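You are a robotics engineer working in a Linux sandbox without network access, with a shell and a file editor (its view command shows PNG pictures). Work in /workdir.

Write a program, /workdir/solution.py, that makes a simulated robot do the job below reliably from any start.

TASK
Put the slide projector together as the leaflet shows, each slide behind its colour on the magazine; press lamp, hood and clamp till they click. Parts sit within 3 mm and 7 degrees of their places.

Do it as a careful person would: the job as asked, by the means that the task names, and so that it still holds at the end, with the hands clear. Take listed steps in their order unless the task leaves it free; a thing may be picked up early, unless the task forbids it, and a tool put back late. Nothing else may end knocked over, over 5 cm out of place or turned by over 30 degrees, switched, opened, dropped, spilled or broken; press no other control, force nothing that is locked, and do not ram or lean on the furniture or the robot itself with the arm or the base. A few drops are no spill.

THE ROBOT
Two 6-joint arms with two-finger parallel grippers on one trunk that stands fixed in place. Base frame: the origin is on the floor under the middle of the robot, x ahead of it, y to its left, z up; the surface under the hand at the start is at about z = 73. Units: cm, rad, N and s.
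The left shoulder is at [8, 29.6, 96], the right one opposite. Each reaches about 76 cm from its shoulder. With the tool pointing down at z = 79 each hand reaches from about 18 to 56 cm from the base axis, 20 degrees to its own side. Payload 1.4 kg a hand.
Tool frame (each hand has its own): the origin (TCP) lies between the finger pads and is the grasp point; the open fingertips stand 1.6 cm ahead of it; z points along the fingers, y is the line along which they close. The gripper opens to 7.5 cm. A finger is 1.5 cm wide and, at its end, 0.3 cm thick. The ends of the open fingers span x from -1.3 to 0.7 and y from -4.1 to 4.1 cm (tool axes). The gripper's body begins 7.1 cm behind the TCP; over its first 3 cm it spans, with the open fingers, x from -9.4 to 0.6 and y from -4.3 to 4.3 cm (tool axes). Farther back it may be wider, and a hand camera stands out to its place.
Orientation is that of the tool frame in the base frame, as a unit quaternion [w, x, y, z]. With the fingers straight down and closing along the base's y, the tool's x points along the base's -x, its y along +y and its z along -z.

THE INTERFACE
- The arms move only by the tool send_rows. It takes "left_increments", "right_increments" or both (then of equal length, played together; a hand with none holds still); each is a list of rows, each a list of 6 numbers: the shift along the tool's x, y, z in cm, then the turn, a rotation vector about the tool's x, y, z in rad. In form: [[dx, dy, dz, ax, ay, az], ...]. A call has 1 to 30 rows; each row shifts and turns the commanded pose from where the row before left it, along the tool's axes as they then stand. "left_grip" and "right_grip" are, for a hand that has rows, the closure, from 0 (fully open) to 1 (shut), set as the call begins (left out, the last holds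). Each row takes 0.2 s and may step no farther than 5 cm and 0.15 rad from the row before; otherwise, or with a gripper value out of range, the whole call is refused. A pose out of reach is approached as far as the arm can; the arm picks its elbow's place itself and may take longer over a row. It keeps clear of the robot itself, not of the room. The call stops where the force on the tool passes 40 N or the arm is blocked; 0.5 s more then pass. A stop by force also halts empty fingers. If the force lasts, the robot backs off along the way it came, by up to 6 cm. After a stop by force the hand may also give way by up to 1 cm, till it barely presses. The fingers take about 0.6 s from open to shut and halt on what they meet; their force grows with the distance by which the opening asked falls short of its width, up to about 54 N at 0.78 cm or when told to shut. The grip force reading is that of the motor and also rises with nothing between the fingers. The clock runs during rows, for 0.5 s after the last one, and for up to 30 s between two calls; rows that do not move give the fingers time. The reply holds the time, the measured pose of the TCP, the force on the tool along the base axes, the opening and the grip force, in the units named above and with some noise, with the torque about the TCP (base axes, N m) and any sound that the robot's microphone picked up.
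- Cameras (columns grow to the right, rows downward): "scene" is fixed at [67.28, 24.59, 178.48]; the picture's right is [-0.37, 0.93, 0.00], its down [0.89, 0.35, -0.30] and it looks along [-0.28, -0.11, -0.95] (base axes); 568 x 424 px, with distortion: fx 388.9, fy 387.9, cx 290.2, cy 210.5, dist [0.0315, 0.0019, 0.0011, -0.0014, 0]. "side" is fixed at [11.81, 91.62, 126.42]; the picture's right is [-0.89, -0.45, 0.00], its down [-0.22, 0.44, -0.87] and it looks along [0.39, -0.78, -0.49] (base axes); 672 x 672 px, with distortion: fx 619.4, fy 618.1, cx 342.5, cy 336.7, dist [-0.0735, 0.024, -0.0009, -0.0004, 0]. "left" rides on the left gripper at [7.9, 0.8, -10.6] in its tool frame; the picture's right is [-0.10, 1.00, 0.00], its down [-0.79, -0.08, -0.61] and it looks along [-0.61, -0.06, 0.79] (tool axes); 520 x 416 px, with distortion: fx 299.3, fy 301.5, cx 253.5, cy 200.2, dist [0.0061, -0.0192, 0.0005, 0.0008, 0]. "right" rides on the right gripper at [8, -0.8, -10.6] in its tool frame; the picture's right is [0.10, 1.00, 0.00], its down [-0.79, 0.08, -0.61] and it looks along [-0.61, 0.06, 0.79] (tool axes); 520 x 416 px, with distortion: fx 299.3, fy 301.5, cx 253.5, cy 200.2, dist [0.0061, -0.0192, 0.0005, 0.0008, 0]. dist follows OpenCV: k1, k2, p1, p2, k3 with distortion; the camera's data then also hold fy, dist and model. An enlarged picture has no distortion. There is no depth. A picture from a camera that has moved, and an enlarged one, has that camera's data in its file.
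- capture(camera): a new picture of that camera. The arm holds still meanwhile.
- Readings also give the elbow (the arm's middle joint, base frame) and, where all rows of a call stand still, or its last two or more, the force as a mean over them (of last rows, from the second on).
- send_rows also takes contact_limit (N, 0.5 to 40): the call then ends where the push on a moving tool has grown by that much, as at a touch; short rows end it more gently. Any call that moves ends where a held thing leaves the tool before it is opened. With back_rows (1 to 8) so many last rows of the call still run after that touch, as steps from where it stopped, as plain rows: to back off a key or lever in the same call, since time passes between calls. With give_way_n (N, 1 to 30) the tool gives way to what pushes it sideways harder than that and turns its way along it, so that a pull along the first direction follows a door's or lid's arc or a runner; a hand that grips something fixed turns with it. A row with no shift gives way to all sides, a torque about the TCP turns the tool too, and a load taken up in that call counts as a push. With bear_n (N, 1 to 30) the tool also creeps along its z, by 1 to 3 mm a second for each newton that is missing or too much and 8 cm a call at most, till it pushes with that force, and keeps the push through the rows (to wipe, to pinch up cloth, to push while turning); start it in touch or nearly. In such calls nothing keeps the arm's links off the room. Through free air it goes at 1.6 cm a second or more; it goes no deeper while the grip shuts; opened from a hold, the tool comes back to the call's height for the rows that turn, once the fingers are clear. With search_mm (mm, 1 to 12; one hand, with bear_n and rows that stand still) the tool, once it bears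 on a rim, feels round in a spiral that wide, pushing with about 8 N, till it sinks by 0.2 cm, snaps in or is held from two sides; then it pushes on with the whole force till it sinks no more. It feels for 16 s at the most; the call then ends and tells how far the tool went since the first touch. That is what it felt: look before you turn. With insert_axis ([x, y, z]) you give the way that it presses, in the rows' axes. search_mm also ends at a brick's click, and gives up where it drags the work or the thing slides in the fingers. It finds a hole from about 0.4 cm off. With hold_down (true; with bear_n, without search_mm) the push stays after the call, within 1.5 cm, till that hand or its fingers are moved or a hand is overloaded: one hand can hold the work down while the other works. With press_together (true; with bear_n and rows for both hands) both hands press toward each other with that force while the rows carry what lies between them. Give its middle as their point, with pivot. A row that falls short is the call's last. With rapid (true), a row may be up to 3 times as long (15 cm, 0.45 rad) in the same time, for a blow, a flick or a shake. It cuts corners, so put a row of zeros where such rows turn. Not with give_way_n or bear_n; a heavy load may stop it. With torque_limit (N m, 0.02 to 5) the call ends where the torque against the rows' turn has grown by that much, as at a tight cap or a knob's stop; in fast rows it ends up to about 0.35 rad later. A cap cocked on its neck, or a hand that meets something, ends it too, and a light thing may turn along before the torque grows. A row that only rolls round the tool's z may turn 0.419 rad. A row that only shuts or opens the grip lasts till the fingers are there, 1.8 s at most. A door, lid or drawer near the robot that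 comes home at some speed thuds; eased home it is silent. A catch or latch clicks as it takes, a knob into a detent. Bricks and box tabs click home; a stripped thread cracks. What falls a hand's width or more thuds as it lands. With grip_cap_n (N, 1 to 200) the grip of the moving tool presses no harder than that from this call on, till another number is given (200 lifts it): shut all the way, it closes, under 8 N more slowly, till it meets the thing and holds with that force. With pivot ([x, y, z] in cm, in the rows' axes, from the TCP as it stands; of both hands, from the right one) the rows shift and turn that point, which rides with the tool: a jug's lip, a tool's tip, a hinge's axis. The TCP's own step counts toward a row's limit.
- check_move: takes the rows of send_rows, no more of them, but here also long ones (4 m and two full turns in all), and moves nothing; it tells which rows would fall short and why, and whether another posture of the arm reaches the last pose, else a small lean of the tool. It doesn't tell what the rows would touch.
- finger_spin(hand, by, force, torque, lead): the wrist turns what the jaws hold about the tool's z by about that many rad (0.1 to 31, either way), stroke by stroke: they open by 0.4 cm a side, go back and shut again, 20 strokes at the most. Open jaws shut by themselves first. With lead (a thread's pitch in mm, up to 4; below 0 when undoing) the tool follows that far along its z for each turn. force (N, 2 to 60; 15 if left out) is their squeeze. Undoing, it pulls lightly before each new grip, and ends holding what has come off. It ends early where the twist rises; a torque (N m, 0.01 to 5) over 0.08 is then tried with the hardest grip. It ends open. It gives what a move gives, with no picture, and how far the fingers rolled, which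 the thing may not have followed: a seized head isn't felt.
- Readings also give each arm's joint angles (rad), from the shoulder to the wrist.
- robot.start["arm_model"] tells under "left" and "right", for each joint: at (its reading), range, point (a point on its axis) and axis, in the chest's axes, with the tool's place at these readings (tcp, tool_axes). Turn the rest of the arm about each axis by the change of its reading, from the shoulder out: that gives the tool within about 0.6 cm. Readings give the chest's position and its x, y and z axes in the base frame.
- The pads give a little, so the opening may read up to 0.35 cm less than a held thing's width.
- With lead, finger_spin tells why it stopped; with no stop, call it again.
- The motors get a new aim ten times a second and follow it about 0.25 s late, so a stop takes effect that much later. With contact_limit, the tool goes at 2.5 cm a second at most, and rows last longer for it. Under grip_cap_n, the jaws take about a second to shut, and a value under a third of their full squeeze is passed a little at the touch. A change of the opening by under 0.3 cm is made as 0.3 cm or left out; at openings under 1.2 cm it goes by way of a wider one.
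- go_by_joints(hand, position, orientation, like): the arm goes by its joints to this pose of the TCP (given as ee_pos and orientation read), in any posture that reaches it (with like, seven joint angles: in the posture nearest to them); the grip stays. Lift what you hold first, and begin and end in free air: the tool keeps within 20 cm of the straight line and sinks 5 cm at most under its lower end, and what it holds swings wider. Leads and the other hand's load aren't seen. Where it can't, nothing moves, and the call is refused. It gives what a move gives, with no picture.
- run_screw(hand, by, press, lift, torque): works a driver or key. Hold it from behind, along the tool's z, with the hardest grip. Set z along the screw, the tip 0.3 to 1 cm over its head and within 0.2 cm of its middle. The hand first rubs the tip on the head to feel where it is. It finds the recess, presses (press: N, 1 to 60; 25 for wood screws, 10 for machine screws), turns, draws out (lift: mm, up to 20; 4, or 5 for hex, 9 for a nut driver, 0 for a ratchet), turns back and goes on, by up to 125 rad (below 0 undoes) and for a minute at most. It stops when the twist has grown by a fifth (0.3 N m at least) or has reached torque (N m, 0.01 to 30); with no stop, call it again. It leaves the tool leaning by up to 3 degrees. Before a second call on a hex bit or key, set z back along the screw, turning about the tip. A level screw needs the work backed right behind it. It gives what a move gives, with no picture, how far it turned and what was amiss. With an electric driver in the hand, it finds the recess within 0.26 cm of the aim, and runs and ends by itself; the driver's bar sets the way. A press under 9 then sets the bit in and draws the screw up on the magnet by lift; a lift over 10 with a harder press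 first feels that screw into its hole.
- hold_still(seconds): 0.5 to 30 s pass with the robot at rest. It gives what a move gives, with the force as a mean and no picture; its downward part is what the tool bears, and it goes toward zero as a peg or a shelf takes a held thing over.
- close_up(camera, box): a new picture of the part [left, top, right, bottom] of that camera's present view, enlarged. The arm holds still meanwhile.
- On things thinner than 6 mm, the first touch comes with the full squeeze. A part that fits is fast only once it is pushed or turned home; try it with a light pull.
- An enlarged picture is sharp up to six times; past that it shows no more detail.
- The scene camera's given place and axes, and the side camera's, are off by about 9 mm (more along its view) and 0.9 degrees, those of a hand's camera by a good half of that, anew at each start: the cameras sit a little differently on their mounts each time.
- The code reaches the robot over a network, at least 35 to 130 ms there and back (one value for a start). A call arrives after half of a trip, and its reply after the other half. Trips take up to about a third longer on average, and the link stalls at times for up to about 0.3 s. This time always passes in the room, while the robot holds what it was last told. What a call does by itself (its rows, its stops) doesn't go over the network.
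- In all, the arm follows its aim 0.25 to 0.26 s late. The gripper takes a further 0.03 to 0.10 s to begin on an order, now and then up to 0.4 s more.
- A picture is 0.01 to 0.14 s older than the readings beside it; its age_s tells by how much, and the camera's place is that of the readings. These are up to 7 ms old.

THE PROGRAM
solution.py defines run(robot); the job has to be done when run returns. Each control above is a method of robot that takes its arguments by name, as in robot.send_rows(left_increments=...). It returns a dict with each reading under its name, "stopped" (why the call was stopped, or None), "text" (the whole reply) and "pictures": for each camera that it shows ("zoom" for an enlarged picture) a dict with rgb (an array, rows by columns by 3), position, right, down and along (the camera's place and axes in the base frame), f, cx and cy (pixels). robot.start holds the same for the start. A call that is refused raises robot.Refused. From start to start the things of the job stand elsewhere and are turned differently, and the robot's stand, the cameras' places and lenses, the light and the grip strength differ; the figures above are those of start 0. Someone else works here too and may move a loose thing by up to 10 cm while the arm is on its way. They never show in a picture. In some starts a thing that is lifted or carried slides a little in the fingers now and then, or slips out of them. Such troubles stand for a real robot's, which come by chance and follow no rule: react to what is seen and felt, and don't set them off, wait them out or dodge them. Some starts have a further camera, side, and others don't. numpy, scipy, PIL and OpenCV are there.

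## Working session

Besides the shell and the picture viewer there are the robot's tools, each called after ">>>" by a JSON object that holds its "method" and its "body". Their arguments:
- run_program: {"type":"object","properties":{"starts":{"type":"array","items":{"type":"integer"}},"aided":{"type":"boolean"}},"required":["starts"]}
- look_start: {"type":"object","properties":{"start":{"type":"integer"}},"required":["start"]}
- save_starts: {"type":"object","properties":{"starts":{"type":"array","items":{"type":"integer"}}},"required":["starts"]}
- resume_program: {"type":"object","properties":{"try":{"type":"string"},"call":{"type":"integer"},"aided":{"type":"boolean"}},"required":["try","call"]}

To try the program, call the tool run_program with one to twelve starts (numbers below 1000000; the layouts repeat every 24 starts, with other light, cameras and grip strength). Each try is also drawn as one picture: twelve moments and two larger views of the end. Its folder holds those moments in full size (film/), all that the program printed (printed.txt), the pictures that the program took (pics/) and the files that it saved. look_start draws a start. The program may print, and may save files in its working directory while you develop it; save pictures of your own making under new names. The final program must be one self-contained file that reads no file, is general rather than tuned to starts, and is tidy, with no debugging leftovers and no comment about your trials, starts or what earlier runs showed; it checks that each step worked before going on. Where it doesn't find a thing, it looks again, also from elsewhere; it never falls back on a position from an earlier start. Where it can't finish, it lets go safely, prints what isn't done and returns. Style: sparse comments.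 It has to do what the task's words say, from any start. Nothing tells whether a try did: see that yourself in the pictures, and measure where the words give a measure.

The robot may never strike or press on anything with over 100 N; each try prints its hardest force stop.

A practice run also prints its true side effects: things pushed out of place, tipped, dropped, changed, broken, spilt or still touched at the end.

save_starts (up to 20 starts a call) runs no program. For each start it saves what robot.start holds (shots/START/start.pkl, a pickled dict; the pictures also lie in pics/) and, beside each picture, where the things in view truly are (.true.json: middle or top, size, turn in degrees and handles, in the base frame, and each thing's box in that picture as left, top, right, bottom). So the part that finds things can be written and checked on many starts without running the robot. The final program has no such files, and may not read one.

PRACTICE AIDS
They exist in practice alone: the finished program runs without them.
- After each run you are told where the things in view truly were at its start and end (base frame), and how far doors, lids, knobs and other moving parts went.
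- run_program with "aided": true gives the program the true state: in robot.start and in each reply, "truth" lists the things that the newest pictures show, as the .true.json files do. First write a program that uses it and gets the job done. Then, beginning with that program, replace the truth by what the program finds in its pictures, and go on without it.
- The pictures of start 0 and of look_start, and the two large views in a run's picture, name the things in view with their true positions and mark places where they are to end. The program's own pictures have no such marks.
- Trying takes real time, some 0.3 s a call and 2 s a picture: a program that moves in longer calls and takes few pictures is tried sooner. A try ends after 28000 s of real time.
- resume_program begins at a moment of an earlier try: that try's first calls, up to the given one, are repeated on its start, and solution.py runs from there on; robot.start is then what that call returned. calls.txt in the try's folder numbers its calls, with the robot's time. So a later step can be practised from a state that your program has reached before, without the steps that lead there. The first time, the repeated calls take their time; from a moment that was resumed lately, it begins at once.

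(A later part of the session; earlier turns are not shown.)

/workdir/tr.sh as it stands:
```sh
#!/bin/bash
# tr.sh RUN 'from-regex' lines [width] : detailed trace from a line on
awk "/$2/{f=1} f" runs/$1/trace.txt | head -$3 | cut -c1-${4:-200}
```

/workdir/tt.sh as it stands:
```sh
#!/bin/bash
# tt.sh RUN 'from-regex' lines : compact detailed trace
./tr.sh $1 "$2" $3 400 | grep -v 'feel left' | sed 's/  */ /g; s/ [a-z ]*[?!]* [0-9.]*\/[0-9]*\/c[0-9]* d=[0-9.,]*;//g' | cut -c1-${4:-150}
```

```bash
cd /workdir; for s in 8 11 14; do echo "--- $s"; ./tt.sh 048_start$s 'drop magazine' 500 125 | grep -v '^ #\|^ @[0-9]* *[lr]*$\|witness\|approach\|close_on\|set_in\|open_and' | awk '{k=$1 $2 $3; if (k!=p) print; p=k}' | sed 's/\*magazine//' | awk '/^ @/{printf "%s",$0; next} {print}' | cut -c1-330 | head -32; done
```

```text
--- 8
drop magazine [ 54. -30. 89.] [ 0. -1. 0.3] 111
dropped
 stock @123
 *slide tra 0.60/596/c0 d=0.03,0.0
 *optics tr 0.75/445/c1 d=0.03,0.0
 *projector 0.50/777/c1 d=0.02,0.0
found magazine[ 59.1 -26.4 76.6] missing []
 in_seat False [ 26.46 0.66 171.88] [22.51 13.72 3.56]
 plan stroke R [-1.74 -9.85 0. ] F=5.5 tilt 10 cost=2.27 2.4s
 @125 !! 0.25/462/c9 d=0.00,0.0 @127 !! 0.16/900/c2 d=0.00,0.0the magazine is not where it was
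 search (call 127)
 in_seat False [27.15 0.98 87.92] [22.36 10.8 3.23]
 plan_pick R g=693 w=2.60 cost=11.53 skew=-24 tilts 47>45 via [ 58.22 -34.44 79.46] up [ 1. 0. -0.] 3.8s
 @132 !! 0.23/404/c2 d=0.00,0.0 @134 !! 0.27/449/c5 d=0.00,0.0the magazine is not where it was
 search (call 134)
 in_seat False [27.74 1.59 83.43] [21.24 12.9 2.47]
 plan_pick R g=691 w=2.60 cost=10.58 skew=0 tilts 34>53 via [ 58.22 -34.44 79.46] up [ 1. 0. -0.] 0.8s
 @139 !! 0.27/377/c4 d=0.00,0.0 @141 !! 0.21/425/c11 d=0.00,0.0the magazine is not where it was
 search (call 141)
 in_seat False [27.29 1.92 85.14] [21.78 11.73 2.25]
 plan_pick R g=691 w=2.60 cost=11.41 skew=-12 tilts 40>53 via [ 58.22 -34.44 79.46] up [ 1. 0. -0.] 2.3s
 @146 !! 0.25/422/c2 d=0.00,0.0 @148 !! 0.27/422/c11 d=0.00,0.0the magazine is not where it was
 search (call 148)
 in_seat False [26.88 1.96 86.91] [21. 11.93 2.19]
 plan stroke R [ 0.41 -10.29 0. ] F=0.0 tilt 35 cost=2.81 2.3s
 @153 !! 0.26/435/c1 d=0.00,0.0 @155 ? 0.34/411/c6 d=0.35,3.1 plan_pick R g=691 w=2.60 cost=10.42 skew=0 tilts 35>53 via [ 58.22 -34.44 79.46] up [ 1. 0. -0.] 0.7s
 @158 !! 0.10/419/c2 d=0.00,0.0the magazine is not where it was
 search (call 160)
 in_seat False [ 25.14 2.09 170.14] [19.01 14.09 0.9 ]
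 plan_pick R g=415 w=0.32 cost=6.08 skew=0 tilts 27>38 via [ 44.86 -32.75 73.8 ] up [0. 0. 1.] 0.7s
 @165 !! 0.21/330/c10 d=0.00,0.0 @167 !! 0.23/498/c8 d=0.00,0.0the magazine is not where it was
 search (call 167)
--- 11
drop magazine [ 48. -13. 88.] [ 0. -1. 0.3] 148
dropped
 stock @158
 *slide tra 0.70/481/c0 d=0.01,0.0
 *optics tr 0.74/459/c0 d=0.00,0.0
 *projector 0.54/673/c1 d=0.01,0.0
found magazine[ 55.6 -11.2 74.9] missing []
 in_seat False [ 26.15 2.43 173.64] [-12.46 17.89 3.22]
 plan stroke L [-10. 0. 0.] F=5.5 tilt 25 cost=0.40 7.4s
 @161  0.73/278/c1 d=0.15,2.6 plan_pick L g=0 w=5.67 cost=inf skew=0 tilts 0>0 1.2s
 @162  0.72/275/c0 d=0.01,0.0 plan_pick L g=0 w=5.67 cost=inf skew=0 tilts 0>0 1.3s
there is no way to take the magazine
 stock @171
 *slide tra 0.72/467/c0 d=0.01,0.0
 *optics tr 0.75/456/c0 d=0.00,0.0
 *projector 0.54/672/c0 d=0.01,0.0
found missing []
 in_seat False [ 26.1 2.56 175.98] [-12.46 17.84 3.11]
 plan_pick L g=0 w=5.67 cost=inf skew=0 tilts 0>0 1.2s
 plan_haul L g=21 w=0.80 cost=0.38 skew=0 tilts 0>0 via [42.25 6.72 73. ] up [ 0. -0. 1.] 0.0s
 plan_pick L g=0 w=5.67 cost=inf skew=0 tilts 0>0 1.3s
 plan_haul L g=114 w=0.80 cost=0.42 skew=0 tilts 0>0 via [42.25 8.72 73. ] up [ 0. -0. 1.] 0.0s
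 plan_pick R g=483 w=5.67 cost=12.28 skew=12 tilts 55>38 via [40. -8.83 78.66] up [ 1. 0. -0.] 8.3s
 plan_haul L g=21 w=0.80 cost=0.35 skew=0 tilts 0>0 via [43.25 4.72 73. ] up [ 0. -0. 1.] 0.0s
 plan stroke R [-4.87 -5.44 0. ] F=0.0 tilt 15 cost=0.08 8.2s
 plan_haul L g=21 w=0.80 cost=0.35 skew=0 tilts 0>0 via [43.25 4.72 73. ] up [ 0. -0. 1.] 0.0s
 @173 *projector 0.56/649/c0 d=0.01,0.0 plan_haul L g=21 w=0.80 cost=-0.15 skew=0 tilts 0>0 via [43.25 4.72 73. ] up [ 0. -0. 1.] 0.0s
 @175 *projector 0.59/623/c0 d=0.02,0.0 @184 *projector 0.53/636/c0 d=0.04,0.1 @186 *projector 0.60/675/c1 d=0.04,0.1 plan stroke R [-4.85 -5.45 0. ] F=0.0 tilt 15 cost=0.23 8.7s
 @188  0.82/186/c2 d=0.11,0.1 plan stroke R [-10. 0. 0.] F=5.5 tilt 10 cost=0.39 8.9s
shove magazine F=5.5 [ 55.7 -11.1 74.6] to [ 46.7 -10.6 74.6] by 17
 stock @212
 *slide tra 0.71/480/c0 d=0.00,0.0
--- 14
drop magazine [ 48. -25. 90.] [0. 0.9 0.3] 159
dropped
 stock @171
 *slide tra 0.66/527/c1 d=0.02,0.0
 *optics tr 0.81/491/c0 d=0.01,0.0
 *projector 0.49/738/c1 d=0.01,0.0
found magazine[ 39.9 -12.7 74.3] missing []
 in_seat False [11.88 3.06 11.41] [ -9.46 -10.34 -0.03]
 plan_pick R g=1000 w=0.90 cost=1.35 skew=0 tilts 6>8 0.1s
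 @173 !! 0.21/596/c3 d=0.00,0.0 @175 !! 0.20/774/c1 d=0.00,0.0the magazine is not where it was
 search (call 175)
 in_seat False [ 13.15 2.13 178.45] [ -9.48 -10.86 3.41]
 plan_pick L g=0 w=5.67 cost=inf skew=0 tilts 0>0 4.3s
 plan_haul R g=33 w=0.80 cost=1.60 skew=0 tilts 45>45 via [48.56 6.87 73.01] up [ 0. -0. 1.] 0.0s
 plan_pick R g=483 w=5.67 cost=13.73 skew=0 tilts 54>37 via [40.35 -8.88 78.66] up [ 1. 0. -0.] 1.8s
 plan_haul R g=31 w=0.80 cost=1.44 skew=0 tilts 37>37 via [48.56 4.87 73.01] up [ 0. -0. 1.] 0.0s
 plan_pick R g=483 w=5.67 cost=13.66 skew=0 tilts 54>37 via [40.35 -8.88 78.66] up [ 1. 0. -0.] 1.5s
 plan_haul R g=31 w=0.80 cost=1.35 skew=0 tilts 37>37 via [46.56 6.87 73.01] up [ 0. -0. 1.] 0.0s
 plan_pick R g=483 w=5.67 cost=13.38 skew=0 tilts 54>37 via [40.35 -8.88 78.66] up [ 1. 0. -0.] 1.9s
 plan_haul R g=31 w=0.80 cost=1.34 skew=0 tilts 37>37 via [46.56 4.87 73.01] up [ 0. -0. 1.] 0.0s
 plan_pick R g=483 w=5.67 cost=13.75 skew=0 tilts 54>37 via [40.35 -8.88 78.66] up [ 1. 0. -0.] 1.8s
 plan_haul R g=29 w=0.80 cost=1.25 skew=0 tilts 30>30 via [44.56 6.87 73.01] up [ 0. -0. 1.] 0.0s
 plan_pick L g=483 w=5.67 cost=13.57 skew=0 tilts 54>37 via [41.65 -8.87 78.66] up [ 1. 0. -0.] 2.1s
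 plan_haul R g=29 w=0.80 cost=1.13 skew=0 tilts 30>30 via [44.56 4.87 73.01] up [ 0. -0. 1.] 0.0s
 plan_pick R g=483 w=5.67 cost=13.47 skew=0 tilts 54>37 via [40.35 -8.88 78.66] up [ 1. 0. -0.] 1.6s
 plan_haul R g=31 w=0.80 cost=1.35 skew=0 tilts 37>37 via [46.56 6.87 73.01] up [ 0. -0. 1.] 0.0s
 @180 *projector 0.63/739/c1 d=0.04,0.1 plan_haul R g=31 w=0.80 cost=0.85 skew=0 tilts 37>37 via [46.57 6.87 73.01] up [ 0. -0. 1.] 0.0s
 @183 *projector 0.62/517/c0 d=0.03,0.0 @194 *projector 0.63/712/c0 d=0.04,0.0 @196 *projector 0.59/672/c2 d=0.05,0.0 plan_pick R g=483 w=5.67 cost=13.75 skew=0 tilts 57>37 via [40.35 -8.88 78.66] up [ 1. 0. -0.] 2.2s
 @199 !! 0.03/212/c0 d=0.00,0.0 @201 !! 0.11/249/c4 d=0.00,0.0the magazine is not where it was
 search (call 201)
 in_seat False [ 14.02 2.91 179.61] [ -4.99 -17.46 2.71]
 plan_pick R g=222 w=5.67 cost=13.24 skew=0 tilts 23>68 via [ 40.35 -11.13 78.66] up [ 1. 0. -0.] 1.5s
```

```bash
cd /workdir && cat build.sh && cat chk.py && wc -l src/*.py && ls runs | tail -5
```

```text
#!/bin/bash
# build.sh [dev|final] [extra file]
cd /workdir
cat src/kin.py src/shape.py src/models.py src/see.py src/find.py src/world.py src/plan.py src/act.py src/job.py > build.py
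[ "$1" != final ] && cat src/debug.py $2 >> build.py
python -c "import ast;ast.parse(open('/workdir/build.py').read())" && cp build.py solution.py && wc -l solution.py
# static check for undefined names in build.py
import ast, builtins, sys
src=open('/workdir/build.py').read(); tree=ast.parse(src); defined=set(dir(builtins))
for n in ast.walk(tree):
    if isinstance(n,(ast.FunctionDef,ast.ClassDef)): defined.add(n.name)
    elif isinstance(n,ast.Name) and not isinstance(n.ctx,ast.Load): defined.add(n.id)
    elif isinstance(n,ast.arg): defined.add(n.arg)
    elif isinstance(n,ast.alias): defined.add((n.asname or n.name).split('.')[0])
    elif isinstance(n,ast.ExceptHandler) and n.name: defined.add(n.name)
used={n.id for n in ast.walk(tree) if isinstance(n,ast.Name) and isinstance(n.ctx,ast.Load)}
print('undefined',used-defined)
attrs={n.attr for n in ast.walk(tree) if isinstance(n,ast.Attribute)}
top={n.name for n in ast.walk(tree) if isinstance(n,(ast.FunctionDef,ast.ClassDef))}|{t.id for n in tree.body if isinstance(n,ast.Assign) for t in ast.walk(n) if isinstance(t,ast.Name) and isinstance(t.ctx,ast.Store)}|{(n.asname or n.name) for n in ast.walk(tree) if isinstance(n,ast.alias)}
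print('unused',top-used-attrs-{'__init__','run'})
   348 src/act.py
   117 src/debug.py
    74 src/exp_base.py
   155 src/find.py
   526 src/job.py
   121 src/kin.py
   133 src/models.py
   148 src/models_param.py
   536 src/plan.py
   259 src/see.py
   158 src/shape.py
   394 src/world.py
  2969 total
048_start11
048_start14
048_start2
048_start3
048_start8
```

```bash
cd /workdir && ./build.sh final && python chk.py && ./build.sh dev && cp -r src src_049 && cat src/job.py
```

```text
2630 solution.py
undefined set()
unused {'__getitem__'}
2747 solution.py


class Seat:
    """Where a part belongs on its holder, the heights at which to stop and look, where to press it and how much it may be rocked."""

    def __init__(self, holder, place, stops, catch=None, rock=0.27):
        self.holder, self.pose, self.stops, self.catch, self.rock = holder, shift(place), stops, catch, rock


def plate_seat(slot_name):
    return Seat('projector', (SLOTS[slot_name][0], AXIS_Y, AXIS_Z), (2.5,))


SEATS = {
    'lamp': Seat('projector', (SOCKET_X, AXIS_Y, DECK), (1.9,), catch=(0, 0, 6.0)),
    'mirror': plate_seat('mirror'), 'condenser 1': plate_seat('rear'), 'condenser 2': plate_seat('front'), 'filter': plate_seat('filter'),
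    'hood': Seat('projector', (HOOD_X, AXIS_Y, DECK), (6.6, 1.2), catch=(0, 0, 8.56)),
    'lens': Seat('projector', (CRADLE_X + LENS_OFFSET, AXIS_Y, AXIS_Z), (2.4,)),
    'clamp': Seat('projector', (CRADLE_X, AXIS_Y, 5.32), (2.6,), catch=(0, 0, 3.68), rock=0.11),
    'magazine': Seat('projector', (*WELL, DECK), (1.2,))}
UNDER_HOOD = list(SEATS)[:5]
WEIGHTS = {'hood': 1.3, 'lens': 1.0, 'magazine': 0.5, 'lamp': 0.3}
PRESSES = [(6, 0), (11, 0), (15, 0), (19, 0.2), (22, 0.2), (22, 0.5), (26, 0.2), (26, 0.5), (22, 0.75), (22, 1), (30, 0.2), (30, 0.75)]
GRIP, TRIES = 30, 22
SEARCH = [*[(0, 0)] * 3, *circle(0.13, n=4)[[0, 2, 1, 3]], (0, 0), *circle(0.25, n=6)[[1, 4, 2, 5, 0, 3]]]


class Hands(Body):
    """Takes parts, sets them in and presses them home."""

    def __init__(self, robot):
        super().__init__(robot)
        self.failed, self.vain, self.heeded, self.shoves, self.firm, self.eyed = [], [], set(), 0, True, None

    def post_witness(self, worker, point, poses, line, shunned=()):
        """Sets the other hand where its camera sees a point along some line; returns that arm if it could."""
        arm, world = self.other(worker), self.world
        busy = np.array([worker.skeleton(q) for q in [worker.q, *worker.solve(np.array(poses))[0]]])
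        scene = [(finger_model(round(worker.opening, 2)), poses[-1]), *world.scene([self.load(worker)])]
        targets = point + np.array(list(product((-1.5, 1.5), (-1.5, 1.5), (0, 1.5))))
        way = lambda eye: unit((point - eye) * [1, 1, 0])

        def cost(eye, T):
            path = np.linspace(arm.solve(T)[0], arm.q, 5, False)
            near = gap(arm.skeleton(path[0]), busy)
            if near < 15 or any(gap(arm.skeleton(q), busy[0]) < 14 for q in path[1:]):
                return np.inf
            hidden, aslant = self.hidden(eye, targets, [(finger_model(7.5), T), *scene]), 1 - (way(eye) @ unit(line * [1, 1, 0])) ** 2
            return 3 * hidden + 2 * aslant + 0.3 * max(19 - near, 0) + 0.5 * (apart(T, arm.pose)[0] > 12) + sum(3 * (way(eye) @ way(e)) ** 6 for e in shunned)

        T, least = self.vantage(arm, point, (28, 38, 50), (40, 55), cost, (0, 0.5, -0.5))
        if self.sees(arm, point) and cost(arm.camera.pose[:3, 3], arm.pose) < least + 0.3:
            return arm
        return arm if self.visit(arm, T, least, 0) else None

    def heed(self, thing):
        """Raises, once for each, if the last view missed some large thing other than this one."""
        for other in set(self.world.missed) - self.heeded - {thing}:
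            self.heeded.add(other)
            raise Missed(other)

    def approach(self, thing, plan):
        """Brings a hand over a thing and plans again on what it sees there, shunning grasps that have failed."""
        grasps = grasps_of(thing.kind)
        bias = np.zeros((2, len(grasps.poses)))
        for name, a, T in self.failed:
            bias[a] += 1.5 * (name == thing.name) * (np.abs(grasps.poses - T)[:, :3] < [0.4, 0.4, 0.4, 1.0]).all((1, 2))
        move = plan(bias)
        if self.eyed == (self.arms[move.a], self.world.looks) and np.isfinite(move.cost):
            return move
        for _ in range(3):
            arm = self.arms[move.a] if np.isfinite(move.cost) else None
            if arm:
                bias[move.a, move.g] -= 0.5
                self.hover(thing, move)
            if not any(f.good or (f.fair and (n or thing.parent)) for n, f in enumerate(islice(self.views_of(thing), 2))):
                raise Lost(thing)
            move = plan(bias)
            if np.isfinite(move.cost) and self.arms[move.a] is arm:
                return move
            if not np.isfinite(move.cost) and not arm:
                break
        raise Trouble(f'there is no way to take the {thing.name}')

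    def hover(self, thing, move):
        """Brings a hand to the top of its way down to a grasp; returns that way."""
        arm, (T, opening) = self.arms[move.a], move.first.tool(move.a, move.g)
        way = self.clear_above(arm, raised(T, BACK_OFF * way_out(T)), opening)[::-1]
        self.failed.append((thing.name, move.a, move.first.grasps.poses[move.g]))
        distance, angle = apart(arm.pose, way[0])
        if distance > 2 or angle > 0.15:
            self.travel(arm, way[0], max(opening, 4.0))
        self.failed.pop()
        return way

    def close_on(self, thing, move, force):
        """Goes down on a thing and shuts the fingers; returns the tool's pose in the thing's frame."""
        arm, station = self.arms[move.a], move.first
        (T, opening), width = station.tool(move.a, move.g), station.grasps.widths[move.g]
        way, skew, before = way_out(T), station.skews[station.best[move.a, move.g]], thing.pose
        down = self.hover(thing, move)
        self.failed.append((thing.name, move.a, station.grasps.poses[move.g]))
        self.move(arm, [*down, raised(T, 2.8 * way)], steady=True, opening=opening)
        result = self.inspect(arm, thing)
        if result.count > 60 and result.support < 0.25:
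            raise Lost(thing)
        self.heed(thing)
        change = thing.pose @ inv(before)
        if thing.kind in ROUND:
            change = shift(thing.centre) @ frame(Rot.align_vectors(*[P[:3, :3] @ ROUND[thing.kind] for P in (thing.pose, before)])[0].as_matrix()) @ shift(-apply(before, thing.model.centre))
        if apart(change @ T, T)[0] > 1.2:
            self.eyed = arm, self.world.looks
            raise Shifted(f'the {thing.name} has moved')
        T = change @ T
        self.move(arm, [raised(T, 2.2 * way), T], 0.4, steady=True, lag=0.6)
        if apart(arm.pose, T)[0] > 0.22:
            self.move(arm, [T], steady=True, lag=0.6)
        if apart(arm.pose, T)[0] > 0.45:
            raise Trouble(f'the fingers met something at the {thing.name}')
        if (apply(T, HULL)[:, 2] - self.world.level(T[:3, 3])).min() < 0.15:
            self.feel(arm, raised(T, -0.3 * EZ))
        self.grip(arm, 0, grip_cap_n=force)
        for _ in range(3):
            if skew and arm.opening > width + 0.1:
                self.grip(arm, min(arm.opening + 0.6, 7.5))
                self.grip(arm, 0)
        if not -0.5 < arm.opening - width < (0.04 if thing.parent and width < 1 else min(0.3 + 2 * abs(skew), 1.5)) or arm.opening < 0.5 * width:
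            self.grip(arm, min(max(opening, arm.opening + 0.6), 7.5))
            raise Trouble(f'the fingers did not close on the {thing.name}')
        self.failed.pop()
        off = inv(arm.pose) @ T
        return station.grasps.poses[move.g] @ inv(shift(off[0, 3], 0, off[2, 3]) @ turn(EY, rotvec(off)[1]))

    def pick(self, thing, move):
        """Takes and lifts a part; tells whether it lies square in the fingers."""
        arm, skew = self.arms[move.a], move.first.skews[move.first.best[move.a, move.g]]
        grasp, holder = self.close_on(thing, move, GRIP), thing.parent
        pose, excess = arm.pose @ inv(grasp), max(arm.opening + 0.05 - move.first.grasps.widths[move.g], 0)
        tips, rest = apply(arm.pose, [0, 0, 0.7]), np.clip(excess / 2.2, 0, abs(skew))
        pose = shift(tips) @ turn(EZ, -np.sign(skew) * rest) @ shift(-tips) @ pose
        cov = both(arm.pose) @ spread([0.1, 0.03, 0.1], [1.2, 2, 1.2]) @ both(arm.pose).T + spread([0.3, 0.3, 0.1], [2, 2, 2 + 30 * rest]) * bool(skew)
        self.world.put(thing.name, pose, carry(tips, pose[:3, 3]) @ cov @ carry(tips, pose[:3, 3]).T, arm)
        self.world.handled.add(thing.name)
        arm.width, arm.aim, start = arm.opening, bent(arm, arm.aim, -WEIGHTS.get(thing.kind, 0) * EZ), arm.pose
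        self.move(arm, [raised(start, 2.2 * EZ)], 0.8)
        if holder and holder not in self.heeded:
            if self.world.measure(self.look(arm, thing.centre, 9), arm.camera, holder).false:
                self.heeded.add(holder)
                self.move(arm, [start], 0.4)
                self.open_and_leave(arm, thing, holder)
                raise Trouble(f'the {thing.name} takes the {holder.name} along')
        self.move(arm, self.clear_above(arm, arm.pose, arm.opening))
        return excess < 0.3

    def shove(self, thing, stroke):
        """Pushes or draws a part along with the fingertips, till they slide off it at the most; it then has to be found anew."""
        arm, (T, opening), last = self.arms[stroke.a], stroke.first.tool(stroke.a, 0), unit(stroke.way[-1] - stroke.way[-2])
        self.move(arm, [*self.hover(thing, stroke), raised(T, 0.8 * bool(stroke.force) * EZ)], steady=True, opening=opening)
        for way in stroke.way:
            self.send(arm, paced([arm.aim, pushing(arm, raised(T, way), stroke.force * (0.4 * way.any() * last - EZ))], 0.45))
            if arm.pose[2, 3] < T[2, 3] - 0.9:
                break
        self.relax(arm)
        thing.local, T = stroke.second.pose, raised(arm.pose, (T[2, 3] + 1 - arm.pose[2, 3]) * EZ if stroke.force else -1.5 * last)
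        self.move(arm, [T, *self.clear_above(arm, arm.true(within_reach(arm, raised(T, 4 * EZ))), opening)], 0.8)
        self.world.forget(thing)

    def set_in(self, arm, thing, move, slack):
        """Lowers a held part into a station under the eye of both cameras, feeling about if it meets a rim."""
        world, station, holder = self.world, move.second, move.second.holder
        pose = station.poses[station.best[move.a, move.g]]
        relative = inv(holder.pose) @ pose if holder else pose
        target = lambda: holder.pose @ relative if holder else relative
        tool = lambda height, aside=(0, 0): raised(target(), [*aside, height]) @ inv(thing.local)
        height = lambda: thing.pose[2, 3] - target()[2, 3]
        stage = self.clear_above(arm, tool(station.stops[0] + 1), arm.opening)
        self.travel(arm, stage[-1])
        post = lambda *shunned: self.post_witness(arm, apply(target(), thing.model.centre) + station.stops[-1] * EZ, stage[::-1] + [tool(0)], tool(0)[:3, 1], shunned)
        witness = post()

        def watch():
            since = world.looks
            unseen = lambda: holder and max(t.seen for t in (holder, *world.riders(holder.parent or holder))) <= since
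            for eye in (arm, witness) if witness else (arm,):
                self.inspect(eye, thing, (thing.centre + apply(target(), thing.model.centre)) / 2)
                if eye is arm:
                    self.heed(thing)
            if not witness or unseen():
                self.inspect_from_above(thing)
            if unseen():
                self.firm &= holder not in self.heeded
                self.heeded.add(holder)
                raise Missed(holder)
            if clearance(tool(0.2), hand_at(arm.opening), TIGHT - 0.2, world.scene([thing]))[0] < 0 or arm.solve(tool(0))[1] < 0:
                raise Shifted(f'the {thing.name} has slid in the fingers')
            if not holder and clearance(raised(target(), 0.7 * EZ), thing.model.skin(0.8), 0.25, world.scene([thing]))[0] < 0:
                raise Shifted(f'the place for the {thing.name} is no longer free')

        def sink(rim, floor, aside):
            step = np.clip(arm.read[2, 3] - pushing(arm, arm.pose, -4 * EZ)[2, 3], 0.9, 1.5)
            while True:
                self.feel(arm, tool(max(rim - step, floor - 0.5), aside))
                if floor + slack < height() > rim - step + 0.4:
                    self.bear(arm, tool(height(), aside), 5.0)
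                if height() < floor + slack or height() > rim - 0.25:
                    return height() < floor + slack
                rim = height()

        watch()
        self.move(arm, self.clear_above(arm, tool(station.stops[0] + 1), arm.opening)[::-1], 2.0)
        for stop, floor in zip(station.stops, [*station.stops[1:], 0]):
            for n, aside in enumerate(SEARCH if holder else SEARCH[:1]):
                self.move(arm, [raised(arm.pose, max(stop - height(), 0) * EZ), tool(stop, aside)], 0.8, steady=True)
                if n in (2, 7):
                    world.filter.loosen(thing, world.upset(thing))
                    watch()
                    witness = post(self.other(arm).camera.pose[:3, 3])
                watch()
                for _ in range(3):
                    if np.linalg.norm((thing.pose @ inv(thing.local) - tool(stop, aside))[:2, 3]) > (0.09 if holder else 0.3):
                        self.move(arm, [tool(stop, aside)], steady=True)
                if sink(stop - 0.5, floor, aside) or not holder:
                    break
            else:
                raise Misfit(f'the {thing.name} does not go in')
        return target()

    def open_and_leave(self, arm, thing=None, holder=None):
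        arm.aim = bent(arm, arm.aim, WEIGHTS.get(thing and thing.kind, 0) * EZ)
        self.relax(arm)
        self.grip(arm, min(arm.opening + 0.1 + 2 * DROP_GAP, 7.5))
        if thing:
            lever = carry(thing.centre, thing.pose[:3, 3])
            self.world.hand_over(thing, holder, lever @ spread(0.1, 2) @ lever.T)
        T = raised(arm.pose, BACK_OFF * way_out(arm.pose))
        self.feel(arm, raised(arm.pose, 1.8 * way_out(arm.pose)))
        self.move(arm, self.clear_above(arm, T, arm.opening))

    def press(self, thing, seat):
        """Presses a part home with shut fingertips, harder and harder and against the way that it leans; tells whether it clicked."""
        world, clicks = self.world, self.clicks
        point = lambda: apply(world[seat.holder].pose @ seat.pose, seat.catch)
        lean = lambda: apply(thing.pose, seat.catch) - point()
        T = np.array([on_tips(np.zeros(3), [heading(arm, point())], np.arange(0, 53, 7.5), range(-105, 106, 15)) for arm in self.arms])
        cost = np.array([ease(arm, raised(P, point()), 3) + 2 * np.arccos(-0.999 * P[:, 2, 2]) + 0.01 * gap(arm.pose[:3, 3], point()) for arm, P in zip(self.arms, T)])
        cost[clearance(raised(T, point() + 0.3 * EZ), hand_at(0), ROOM, world.scene([thing])).reshape(2, -1) <= 0] = np.inf
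        if not np.isfinite(cost.min()):
            raise Trouble(f'there is no way to press the {thing.name}')
        a, k = cheapest(cost + sum(0.8 * (np.abs(T - tried).max((2, 3)) < 0.5) for tried in self.vain))
        arm, tips, slant, push = self.arms[a], inv(T[a, k])[:3, 3], np.zeros(3), np.zeros(3)
        tool = lambda height: raised(T[a, k], point() + lean() * [0.5, 0.5, 1] - T[a, k, :3, 2] * [0.5, 0.5, 0] + height * EZ)
        self.vain.append(T[a, k])
        self.travel(arm, self.clear_above(arm, tool(2), 3.0)[-1], 3.0)
        witness = self.post_witness(arm, point(), [tool(0)], world[seat.holder].pose[:3, 1])
        self.inspect(arm, thing)
        self.move(arm, [tool(2), tool(0.7)], steady=True, opening=0)
        self.inspect(arm, thing)
        self.move(arm, [tool(0.6)], steady=True)
        with suppress(Trouble):
            self.feel(arm, tool(0))
            for force, share in PRESSES:
                wanting = np.clip(push + arm.force, -5, 5) * [0.35, 0.35, 0.8] * push.any()
                aim, push = bent(arm, arm.aim, force * (slant - EZ) - push + wanting, tips), force * (slant - EZ)
                ring = [bent(arm, aim, way, tips) for way in lift(circle(force * share * seat.rock, n=12), 0)]
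                aims = paced([arm.aim, aim, *ring, ring[0], aim], 0.5)
                self.send(arm, aims + shaken(arm, [aim] * 5, [1.2, 1.2, 1.2, 0.8, 0]))
                world.filter.loosen(thing, spread([0.02, 0.02, 0.1], [2.5, 2.5, 0]))
                if self.clicks > clicks or arm.force[2] > 35 or np.linalg.norm((apply(arm.pose, tips) - point())[:2]) > 1.1:
                    break
                if witness and self.inspect(witness, thing).fair:
                    slant = np.clip(slant - 0.25 * lean() * [1, 1, 0], -0.25, 0.25)
        self.relax(arm)
        self.move(arm, [raised(arm.pose, EZ), *self.clear_above(arm, tool(3), 3.0)], opening=3.0)
        return self.clicks > clicks

    def withdraw(self, arm):
        """Takes a hand up and out of whatever it is near."""
        with suppress(Trouble):
            if self.room(arm, [arm.pose], arm.opening)[0] < SAFE:
                way = 2.5 * EZ if self.load(arm) else BACK_OFF * way_out(arm.pose)
                self.relax(arm)
                self.move(arm, self.clear_above(arm, arm.true(within_reach(arm, raised(arm.pose, way))), arm.opening), 0.8)


class Job(Hands):
    """Works through the leaflet's steps, checking each."""

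    def __init__(self, robot):
        super().__init__(robot)
        self.seats, self.done, self.clicked, self.pulls = dict(SEATS), set(), set(), 0

    def survey(self):
        self.world.take_stock(self.overview(), self.done)

    def keep_bearings(self, doubtful):
        """Learns an arm's errors anew if in doubt, or when its camera keeps seeing large things where they should not be."""
        for arm in self.arms:
            if (doubtful or arm.camera.surprises > 2.8) and not self.load(arm):
                self.survey()
                self.get_bearings(arm)

    def locate(self, name):
        world = self.world
        if name not in world.things:
            self.survey()
        if name not in world.things and not self.search(name, lift(np.array(list(product((34, 50, 66), range(-40, 61, 20)))), TOP)):
            raise Stuck(f'the {name} is nowhere to be seen')
        return world[name]

    def goal(self, thing):
        seat = self.seats[thing.name]
        holder = self.world[seat.holder]
        poses = [holder.pose @ seat.pose @ S for S in ALIKE[thing.kind]]
        if thing.kind in ('mirror', 'filter', *LABELS):
            extra = [0.5 * (S[0, 0] < 0) + 3 * (S[2, 2] < 0.5) * (thing.pose[2, 2] > 0.9) for S in ALIKE[thing.kind]]
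        else:
            extra = [0.1 * apart(T, thing.pose)[1] for T in poses]
        return Station(thing.kind, poses, DROP_GAP, extra, holder, seat.stops)

    def bring_near(self, hardness):
        """Pulls the projector by its gate to where the hands can work on it."""
        world, projector = self.world, self.world['projector']
        step = plan_pull(world, self.done, hardness) if self.pulls < 4 or np.isinf(hardness()) else None
        if step is None:
            return
        self.pulls += 1
        end = projector.pose[:3, 3] + step
        move = self.approach(projector, lambda bias: plan_haul(world, step, bias))
        if np.linalg.norm(projector.pose[:3, 3] + step - end) > 1:
            return
        arm = self.arms[move.a]
        self.close_on(projector, move, 50)
        # Pulled off its middle, the projector turns in the fingers; the wrist turns against that.
        start, force = arm.pose, 10.0
        way = np.array([*step, 0, 0, -0.004 * np.cross(start[:3, 3] - projector.centre, step)[2]])
        with suppress(Trouble):
            self.send(arm, paced([arm.aim, *[pushing(arm, moved(start, s * way), force * unit(step)) for s in np.linspace(0, 1, 6)]], 0.7))
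            while (rest := (step - (arm.pose - start)[:3, 3]) @ unit(step)) > 0.8 and force < 32 and -arm.force @ unit(step) < 22:
                force += np.clip(2.5 * rest, 1.5, 5)
                self.send(arm, paced([arm.aim, pushing(arm, moved(start, way), force * unit(step))], 0.7))
        projector.local, slipped = raised(projector.pose, (arm.pose - start)[:3, 3] * [1, 1, 0]), arm.opening < 0.4
        world.filter.loosen(projector, spread([0.6, 0.6, 0], [0, 0, 4]))
        self.open_and_leave(arm)
        if slipped or sum(f.good for f in islice(self.views_of(projector), 2)) < 2:
            self.survey()

    def deliver(self, thing):
        """Takes a held part to its seat, or to a rest from which it can be taken better."""
        self.inspect(thing.parent, thing)
        arm, seat, goal = thing.parent, self.seats[thing.name], self.goal(thing)
        move = plan_place(self.world, thing, goal, self.firm)
        if not np.isfinite(move.cost):
            raise Stuck(f'there is no way to put the {thing.name} down')
        clicks = self.clicks
        pose = self.set_in(arm, thing, move, 0.7 if seat.catch and move.second is goal else 0.3)
        self.open_and_leave(arm, thing, move.second.holder)
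        if move.second.holder:
            lever = carry(apply(pose, thing.model.centre), pose[:3, 3])
            play = spread([0.06, 0.06, 0.2 if seat.catch else 0.06], 1.5) if move.second is goal else spread([0.2, 0.2, 0.06], 5)
            self.world.put(thing.name, pose, lever @ play @ lever.T, move.second.holder)
        if self.clicks > clicks and move.second is goal:
            self.clicked.add(thing.name)

    def misfit(self, thing):
        """How far a part is from its seat: sideways and in height in cm, and in angle."""
        seat = self.seats[thing.name]
        goal = self.world[seat.holder].pose @ seat.pose
        off = thing.centre - apply(goal, thing.model.centre)
        angle = min(apart(thing.pose, goal @ S)[1] for S in ALIKE[thing.kind])
        if thing.kind in ROUND:
            angle = np.arccos(np.clip((thing.pose[:3, :3] @ ROUND[thing.kind]) @ goal[:3, :3] @ ROUND[thing.kind], -1, 1))
        return np.array([np.linalg.norm(off[:2]), abs(off[2]), np.degrees(angle)])

    def in_seat(self, thing, proud=0.0):
        """Looks at a part until two views show it in its seat, or all the views there are have been tried."""
        within = lambda: (self.misfit(thing) < [0.3, 0.3 + proud, 1.8 if proud and thing.kind == 'hood' else 7]).all()
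        if self.misfit(thing)[0] > 1.0:
            return False
        votes = 0
        for n, result in enumerate(self.views_of(thing)):
            votes += int(result.fair) - int(result.false)
            if votes >= 2 - (n > 1) and within():
                return True
        if votes < 1:
            raise Lost(thing)
        return within()

    def secure(self, thing):
        """Tells whether a part sits as it should, pressing it home if it has a catch."""
        seat = self.seats[thing.name]
        for _ in range(2):
            if seat.catch and thing.name not in self.clicked:
                if not self.in_seat(thing, 0.6):
                    return False
                if self.press(thing, seat):
                    self.clicked.add(thing.name)
        return (not seat.catch or thing.name in self.clicked) and self.in_seat(thing)

    def advance(self, name):
        """One step toward seating a part; true once it has been seen in its seat."""
        thing = self.locate(name)
        if not isinstance(thing.parent, Arm):
            if self.secure(thing):
                if not thing.parent:
                    self.world.hand_over(thing, self.world[self.seats[name].holder], BLUR)
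                return True
            for load in filter(None, map(self.load, self.arms)):
                self.firm = False
                self.deliver(load)
            plan = lambda bias: plan_pick(self.world, thing, self.goal(thing), bias, self.shoves)
            self.bring_near(lambda: plan(0).cost)
            move = self.approach(thing, plan)
            if isinstance(move, Stroke):
                self.shoves += 1
                return self.shove(thing, move)
            self.clicked.discard(name)
            self.firm = self.pick(thing, move)
        self.deliver(thing)
        return False

    def attempt(self, step, doubtful=False):
        """Takes a step and recovers from what goes wrong; tells whether the step reported success."""
        try:
            self.keep_bearings(doubtful)
            return step()
        except Trouble as trouble:
            print(trouble)
            self.recover(trouble)
            return False

    def fit_parts(self):
        """Fits, in the leaflet's order, each part that has not been seen in its seat or has been missed there since."""
        tries = Counter()
        while name := next((name for name in self.seats if name not in self.done), None):
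            if not tries[name]:
                self.vain, self.heeded, self.shoves = [], set(), 0
            tries[name] += 1
            if tries[name] > TRIES:
                raise Stuck(f'the {name} could not be fitted')
            if self.attempt(lambda: self.advance(name), tries[name] % 8 == 0):
                self.done.add(name)

    def recover(self, trouble):
        for arm in self.arms:
            self.withdraw(arm)
        if isinstance(trouble, Missed):
            self.done.discard(trouble.thing.name)
        if isinstance(trouble, Lost) and (thing := trouble.thing).name != 'projector':
            self.world.forget(thing)
            with suppress(Trouble):
                if thing.parent or self.world.on_deck(thing.centre) or not self.search(thing.name):
                    self.world.refuted.append((thing.name, thing.centre))
        elif isinstance(trouble, (Misfit, NoWay)) and any(map(self.load, self.arms)):
            self.firm = False
        elif not isinstance(trouble, Shifted):
            with suppress(Trouble):
                self.survey()

    def read_labels(self):
        """Gives each slide the slot behind the label of its colour."""
        magazine, costs = self.world['magazine'], np.zeros((len(SLIDE_SLOTS), len(LABELS)))
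        spots = lambda xs, z: apply(magazine.pose, [[(x + d, -2.85, z + d) for d in (-0.2, 0, 0.2)] for x in xs])
        expected = np.array([SHADES[PAINTS[c]] - SHADES[PAINTS['beige']] for c in LABELS])
        eyes, read = [], np.zeros(len(SLIDE_SLOTS), bool)
        for _ in range(4):
            labels, scene = spots(SLIDE_SLOTS, 1.6), self.world.scene()
            cost = lambda eye, T: 4 * (unit(eye - labels[3, 1]) @ magazine.pose[:3, 1]) + 4 * self.hidden(eye, labels[:, 1], scene) + sum(gap(eye, e) < 10 for e in eyes)
            if not (arm := self.go_and_see(labels[3, 1], (22, 32, 45), (35, 50, 60), cost)):
                continue
            view = self.look(arm, labels[3, 1], 8)
            eyes.append(view.eye)
            if self.world.observe(view, arm.camera, magazine).good:
                colour = lambda P: np.median(shades(sample(view.rgb, view.project(P))), -2)
                seen = colour(spots(SLIDE_SLOTS, 1.6)) - colour(apply(magazine.pose, [(x, -2.85, 1.6) for x in SLIDE_SLOTS[1:] - 0.75]))
                clear = np.array([not self.hidden(view.eye, P, self.world.scene(hands=True)) for P in spots(SLIDE_SLOTS, 1.6)])
                costs += clear[:, None] * np.linalg.norm((seen[:, None] - expected) * [0.5, 1, 1], axis=2)
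                read |= clear
            slots, colours = linear_sum_assignment(costs)
            if read.all() and (colours == costs.argmin(1)).all():
                break
        if read.sum() < len(read) - 1:
            raise Trouble('the labels are not all in sight')
        self.seats |= {LABELS[c]: Seat('magazine', (SLIDE_SLOTS[k], 0, 2.875), (2.7,)) for k, c in zip(slots, colours)}
        return True

    def assemble(self):
        self.locate('projector')
        for arm in self.arms:
            with suppress(Trouble):
                self.get_bearings(arm)
        self.fit_parts()
        if not any(self.attempt(self.read_labels) for _ in range(4)):
            raise Stuck('the labels cannot be read')
        self.fit_parts()
        for name in list(self.seats)[len(UNDER_HOOD):]:
            self.done.remove(name)
            self.fit_parts()

    def finish(self):
        """Puts down whatever is still held and takes the hands away."""
        for arm in self.arms:
            if thing := self.load(arm):
                with suppress(Trouble):
                    move = plan_rest(self.world, thing)
                    if np.isfinite(move.cost):
                        self.set_in(arm, thing, move, 0.3)
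                with suppress(Trouble):
                    drop = apply(thing.pose, thing.model.points)[:, 2].min() - self.world.level(thing.centre)
                    self.move(arm, [raised(arm.pose, -max(drop, 0.1) * EZ)], 0.5, contact_limit=8)
                with suppress(Trouble):
                    self.open_and_leave(arm, thing)
            self.withdraw(arm)
            with suppress(Trouble):
                self.park(arm)


def run(robot):
    job = Job(robot)
    try:
        job.assemble()
    except (Stuck, Trouble) as reason:
        print(reason)
    finally:
        job.finish()
        left = [name for name in (*SEATS, *LABELS) if name not in job.done]
        print('Not done: ' + ', '.join(left) if left else 'The projector is put together.')
```

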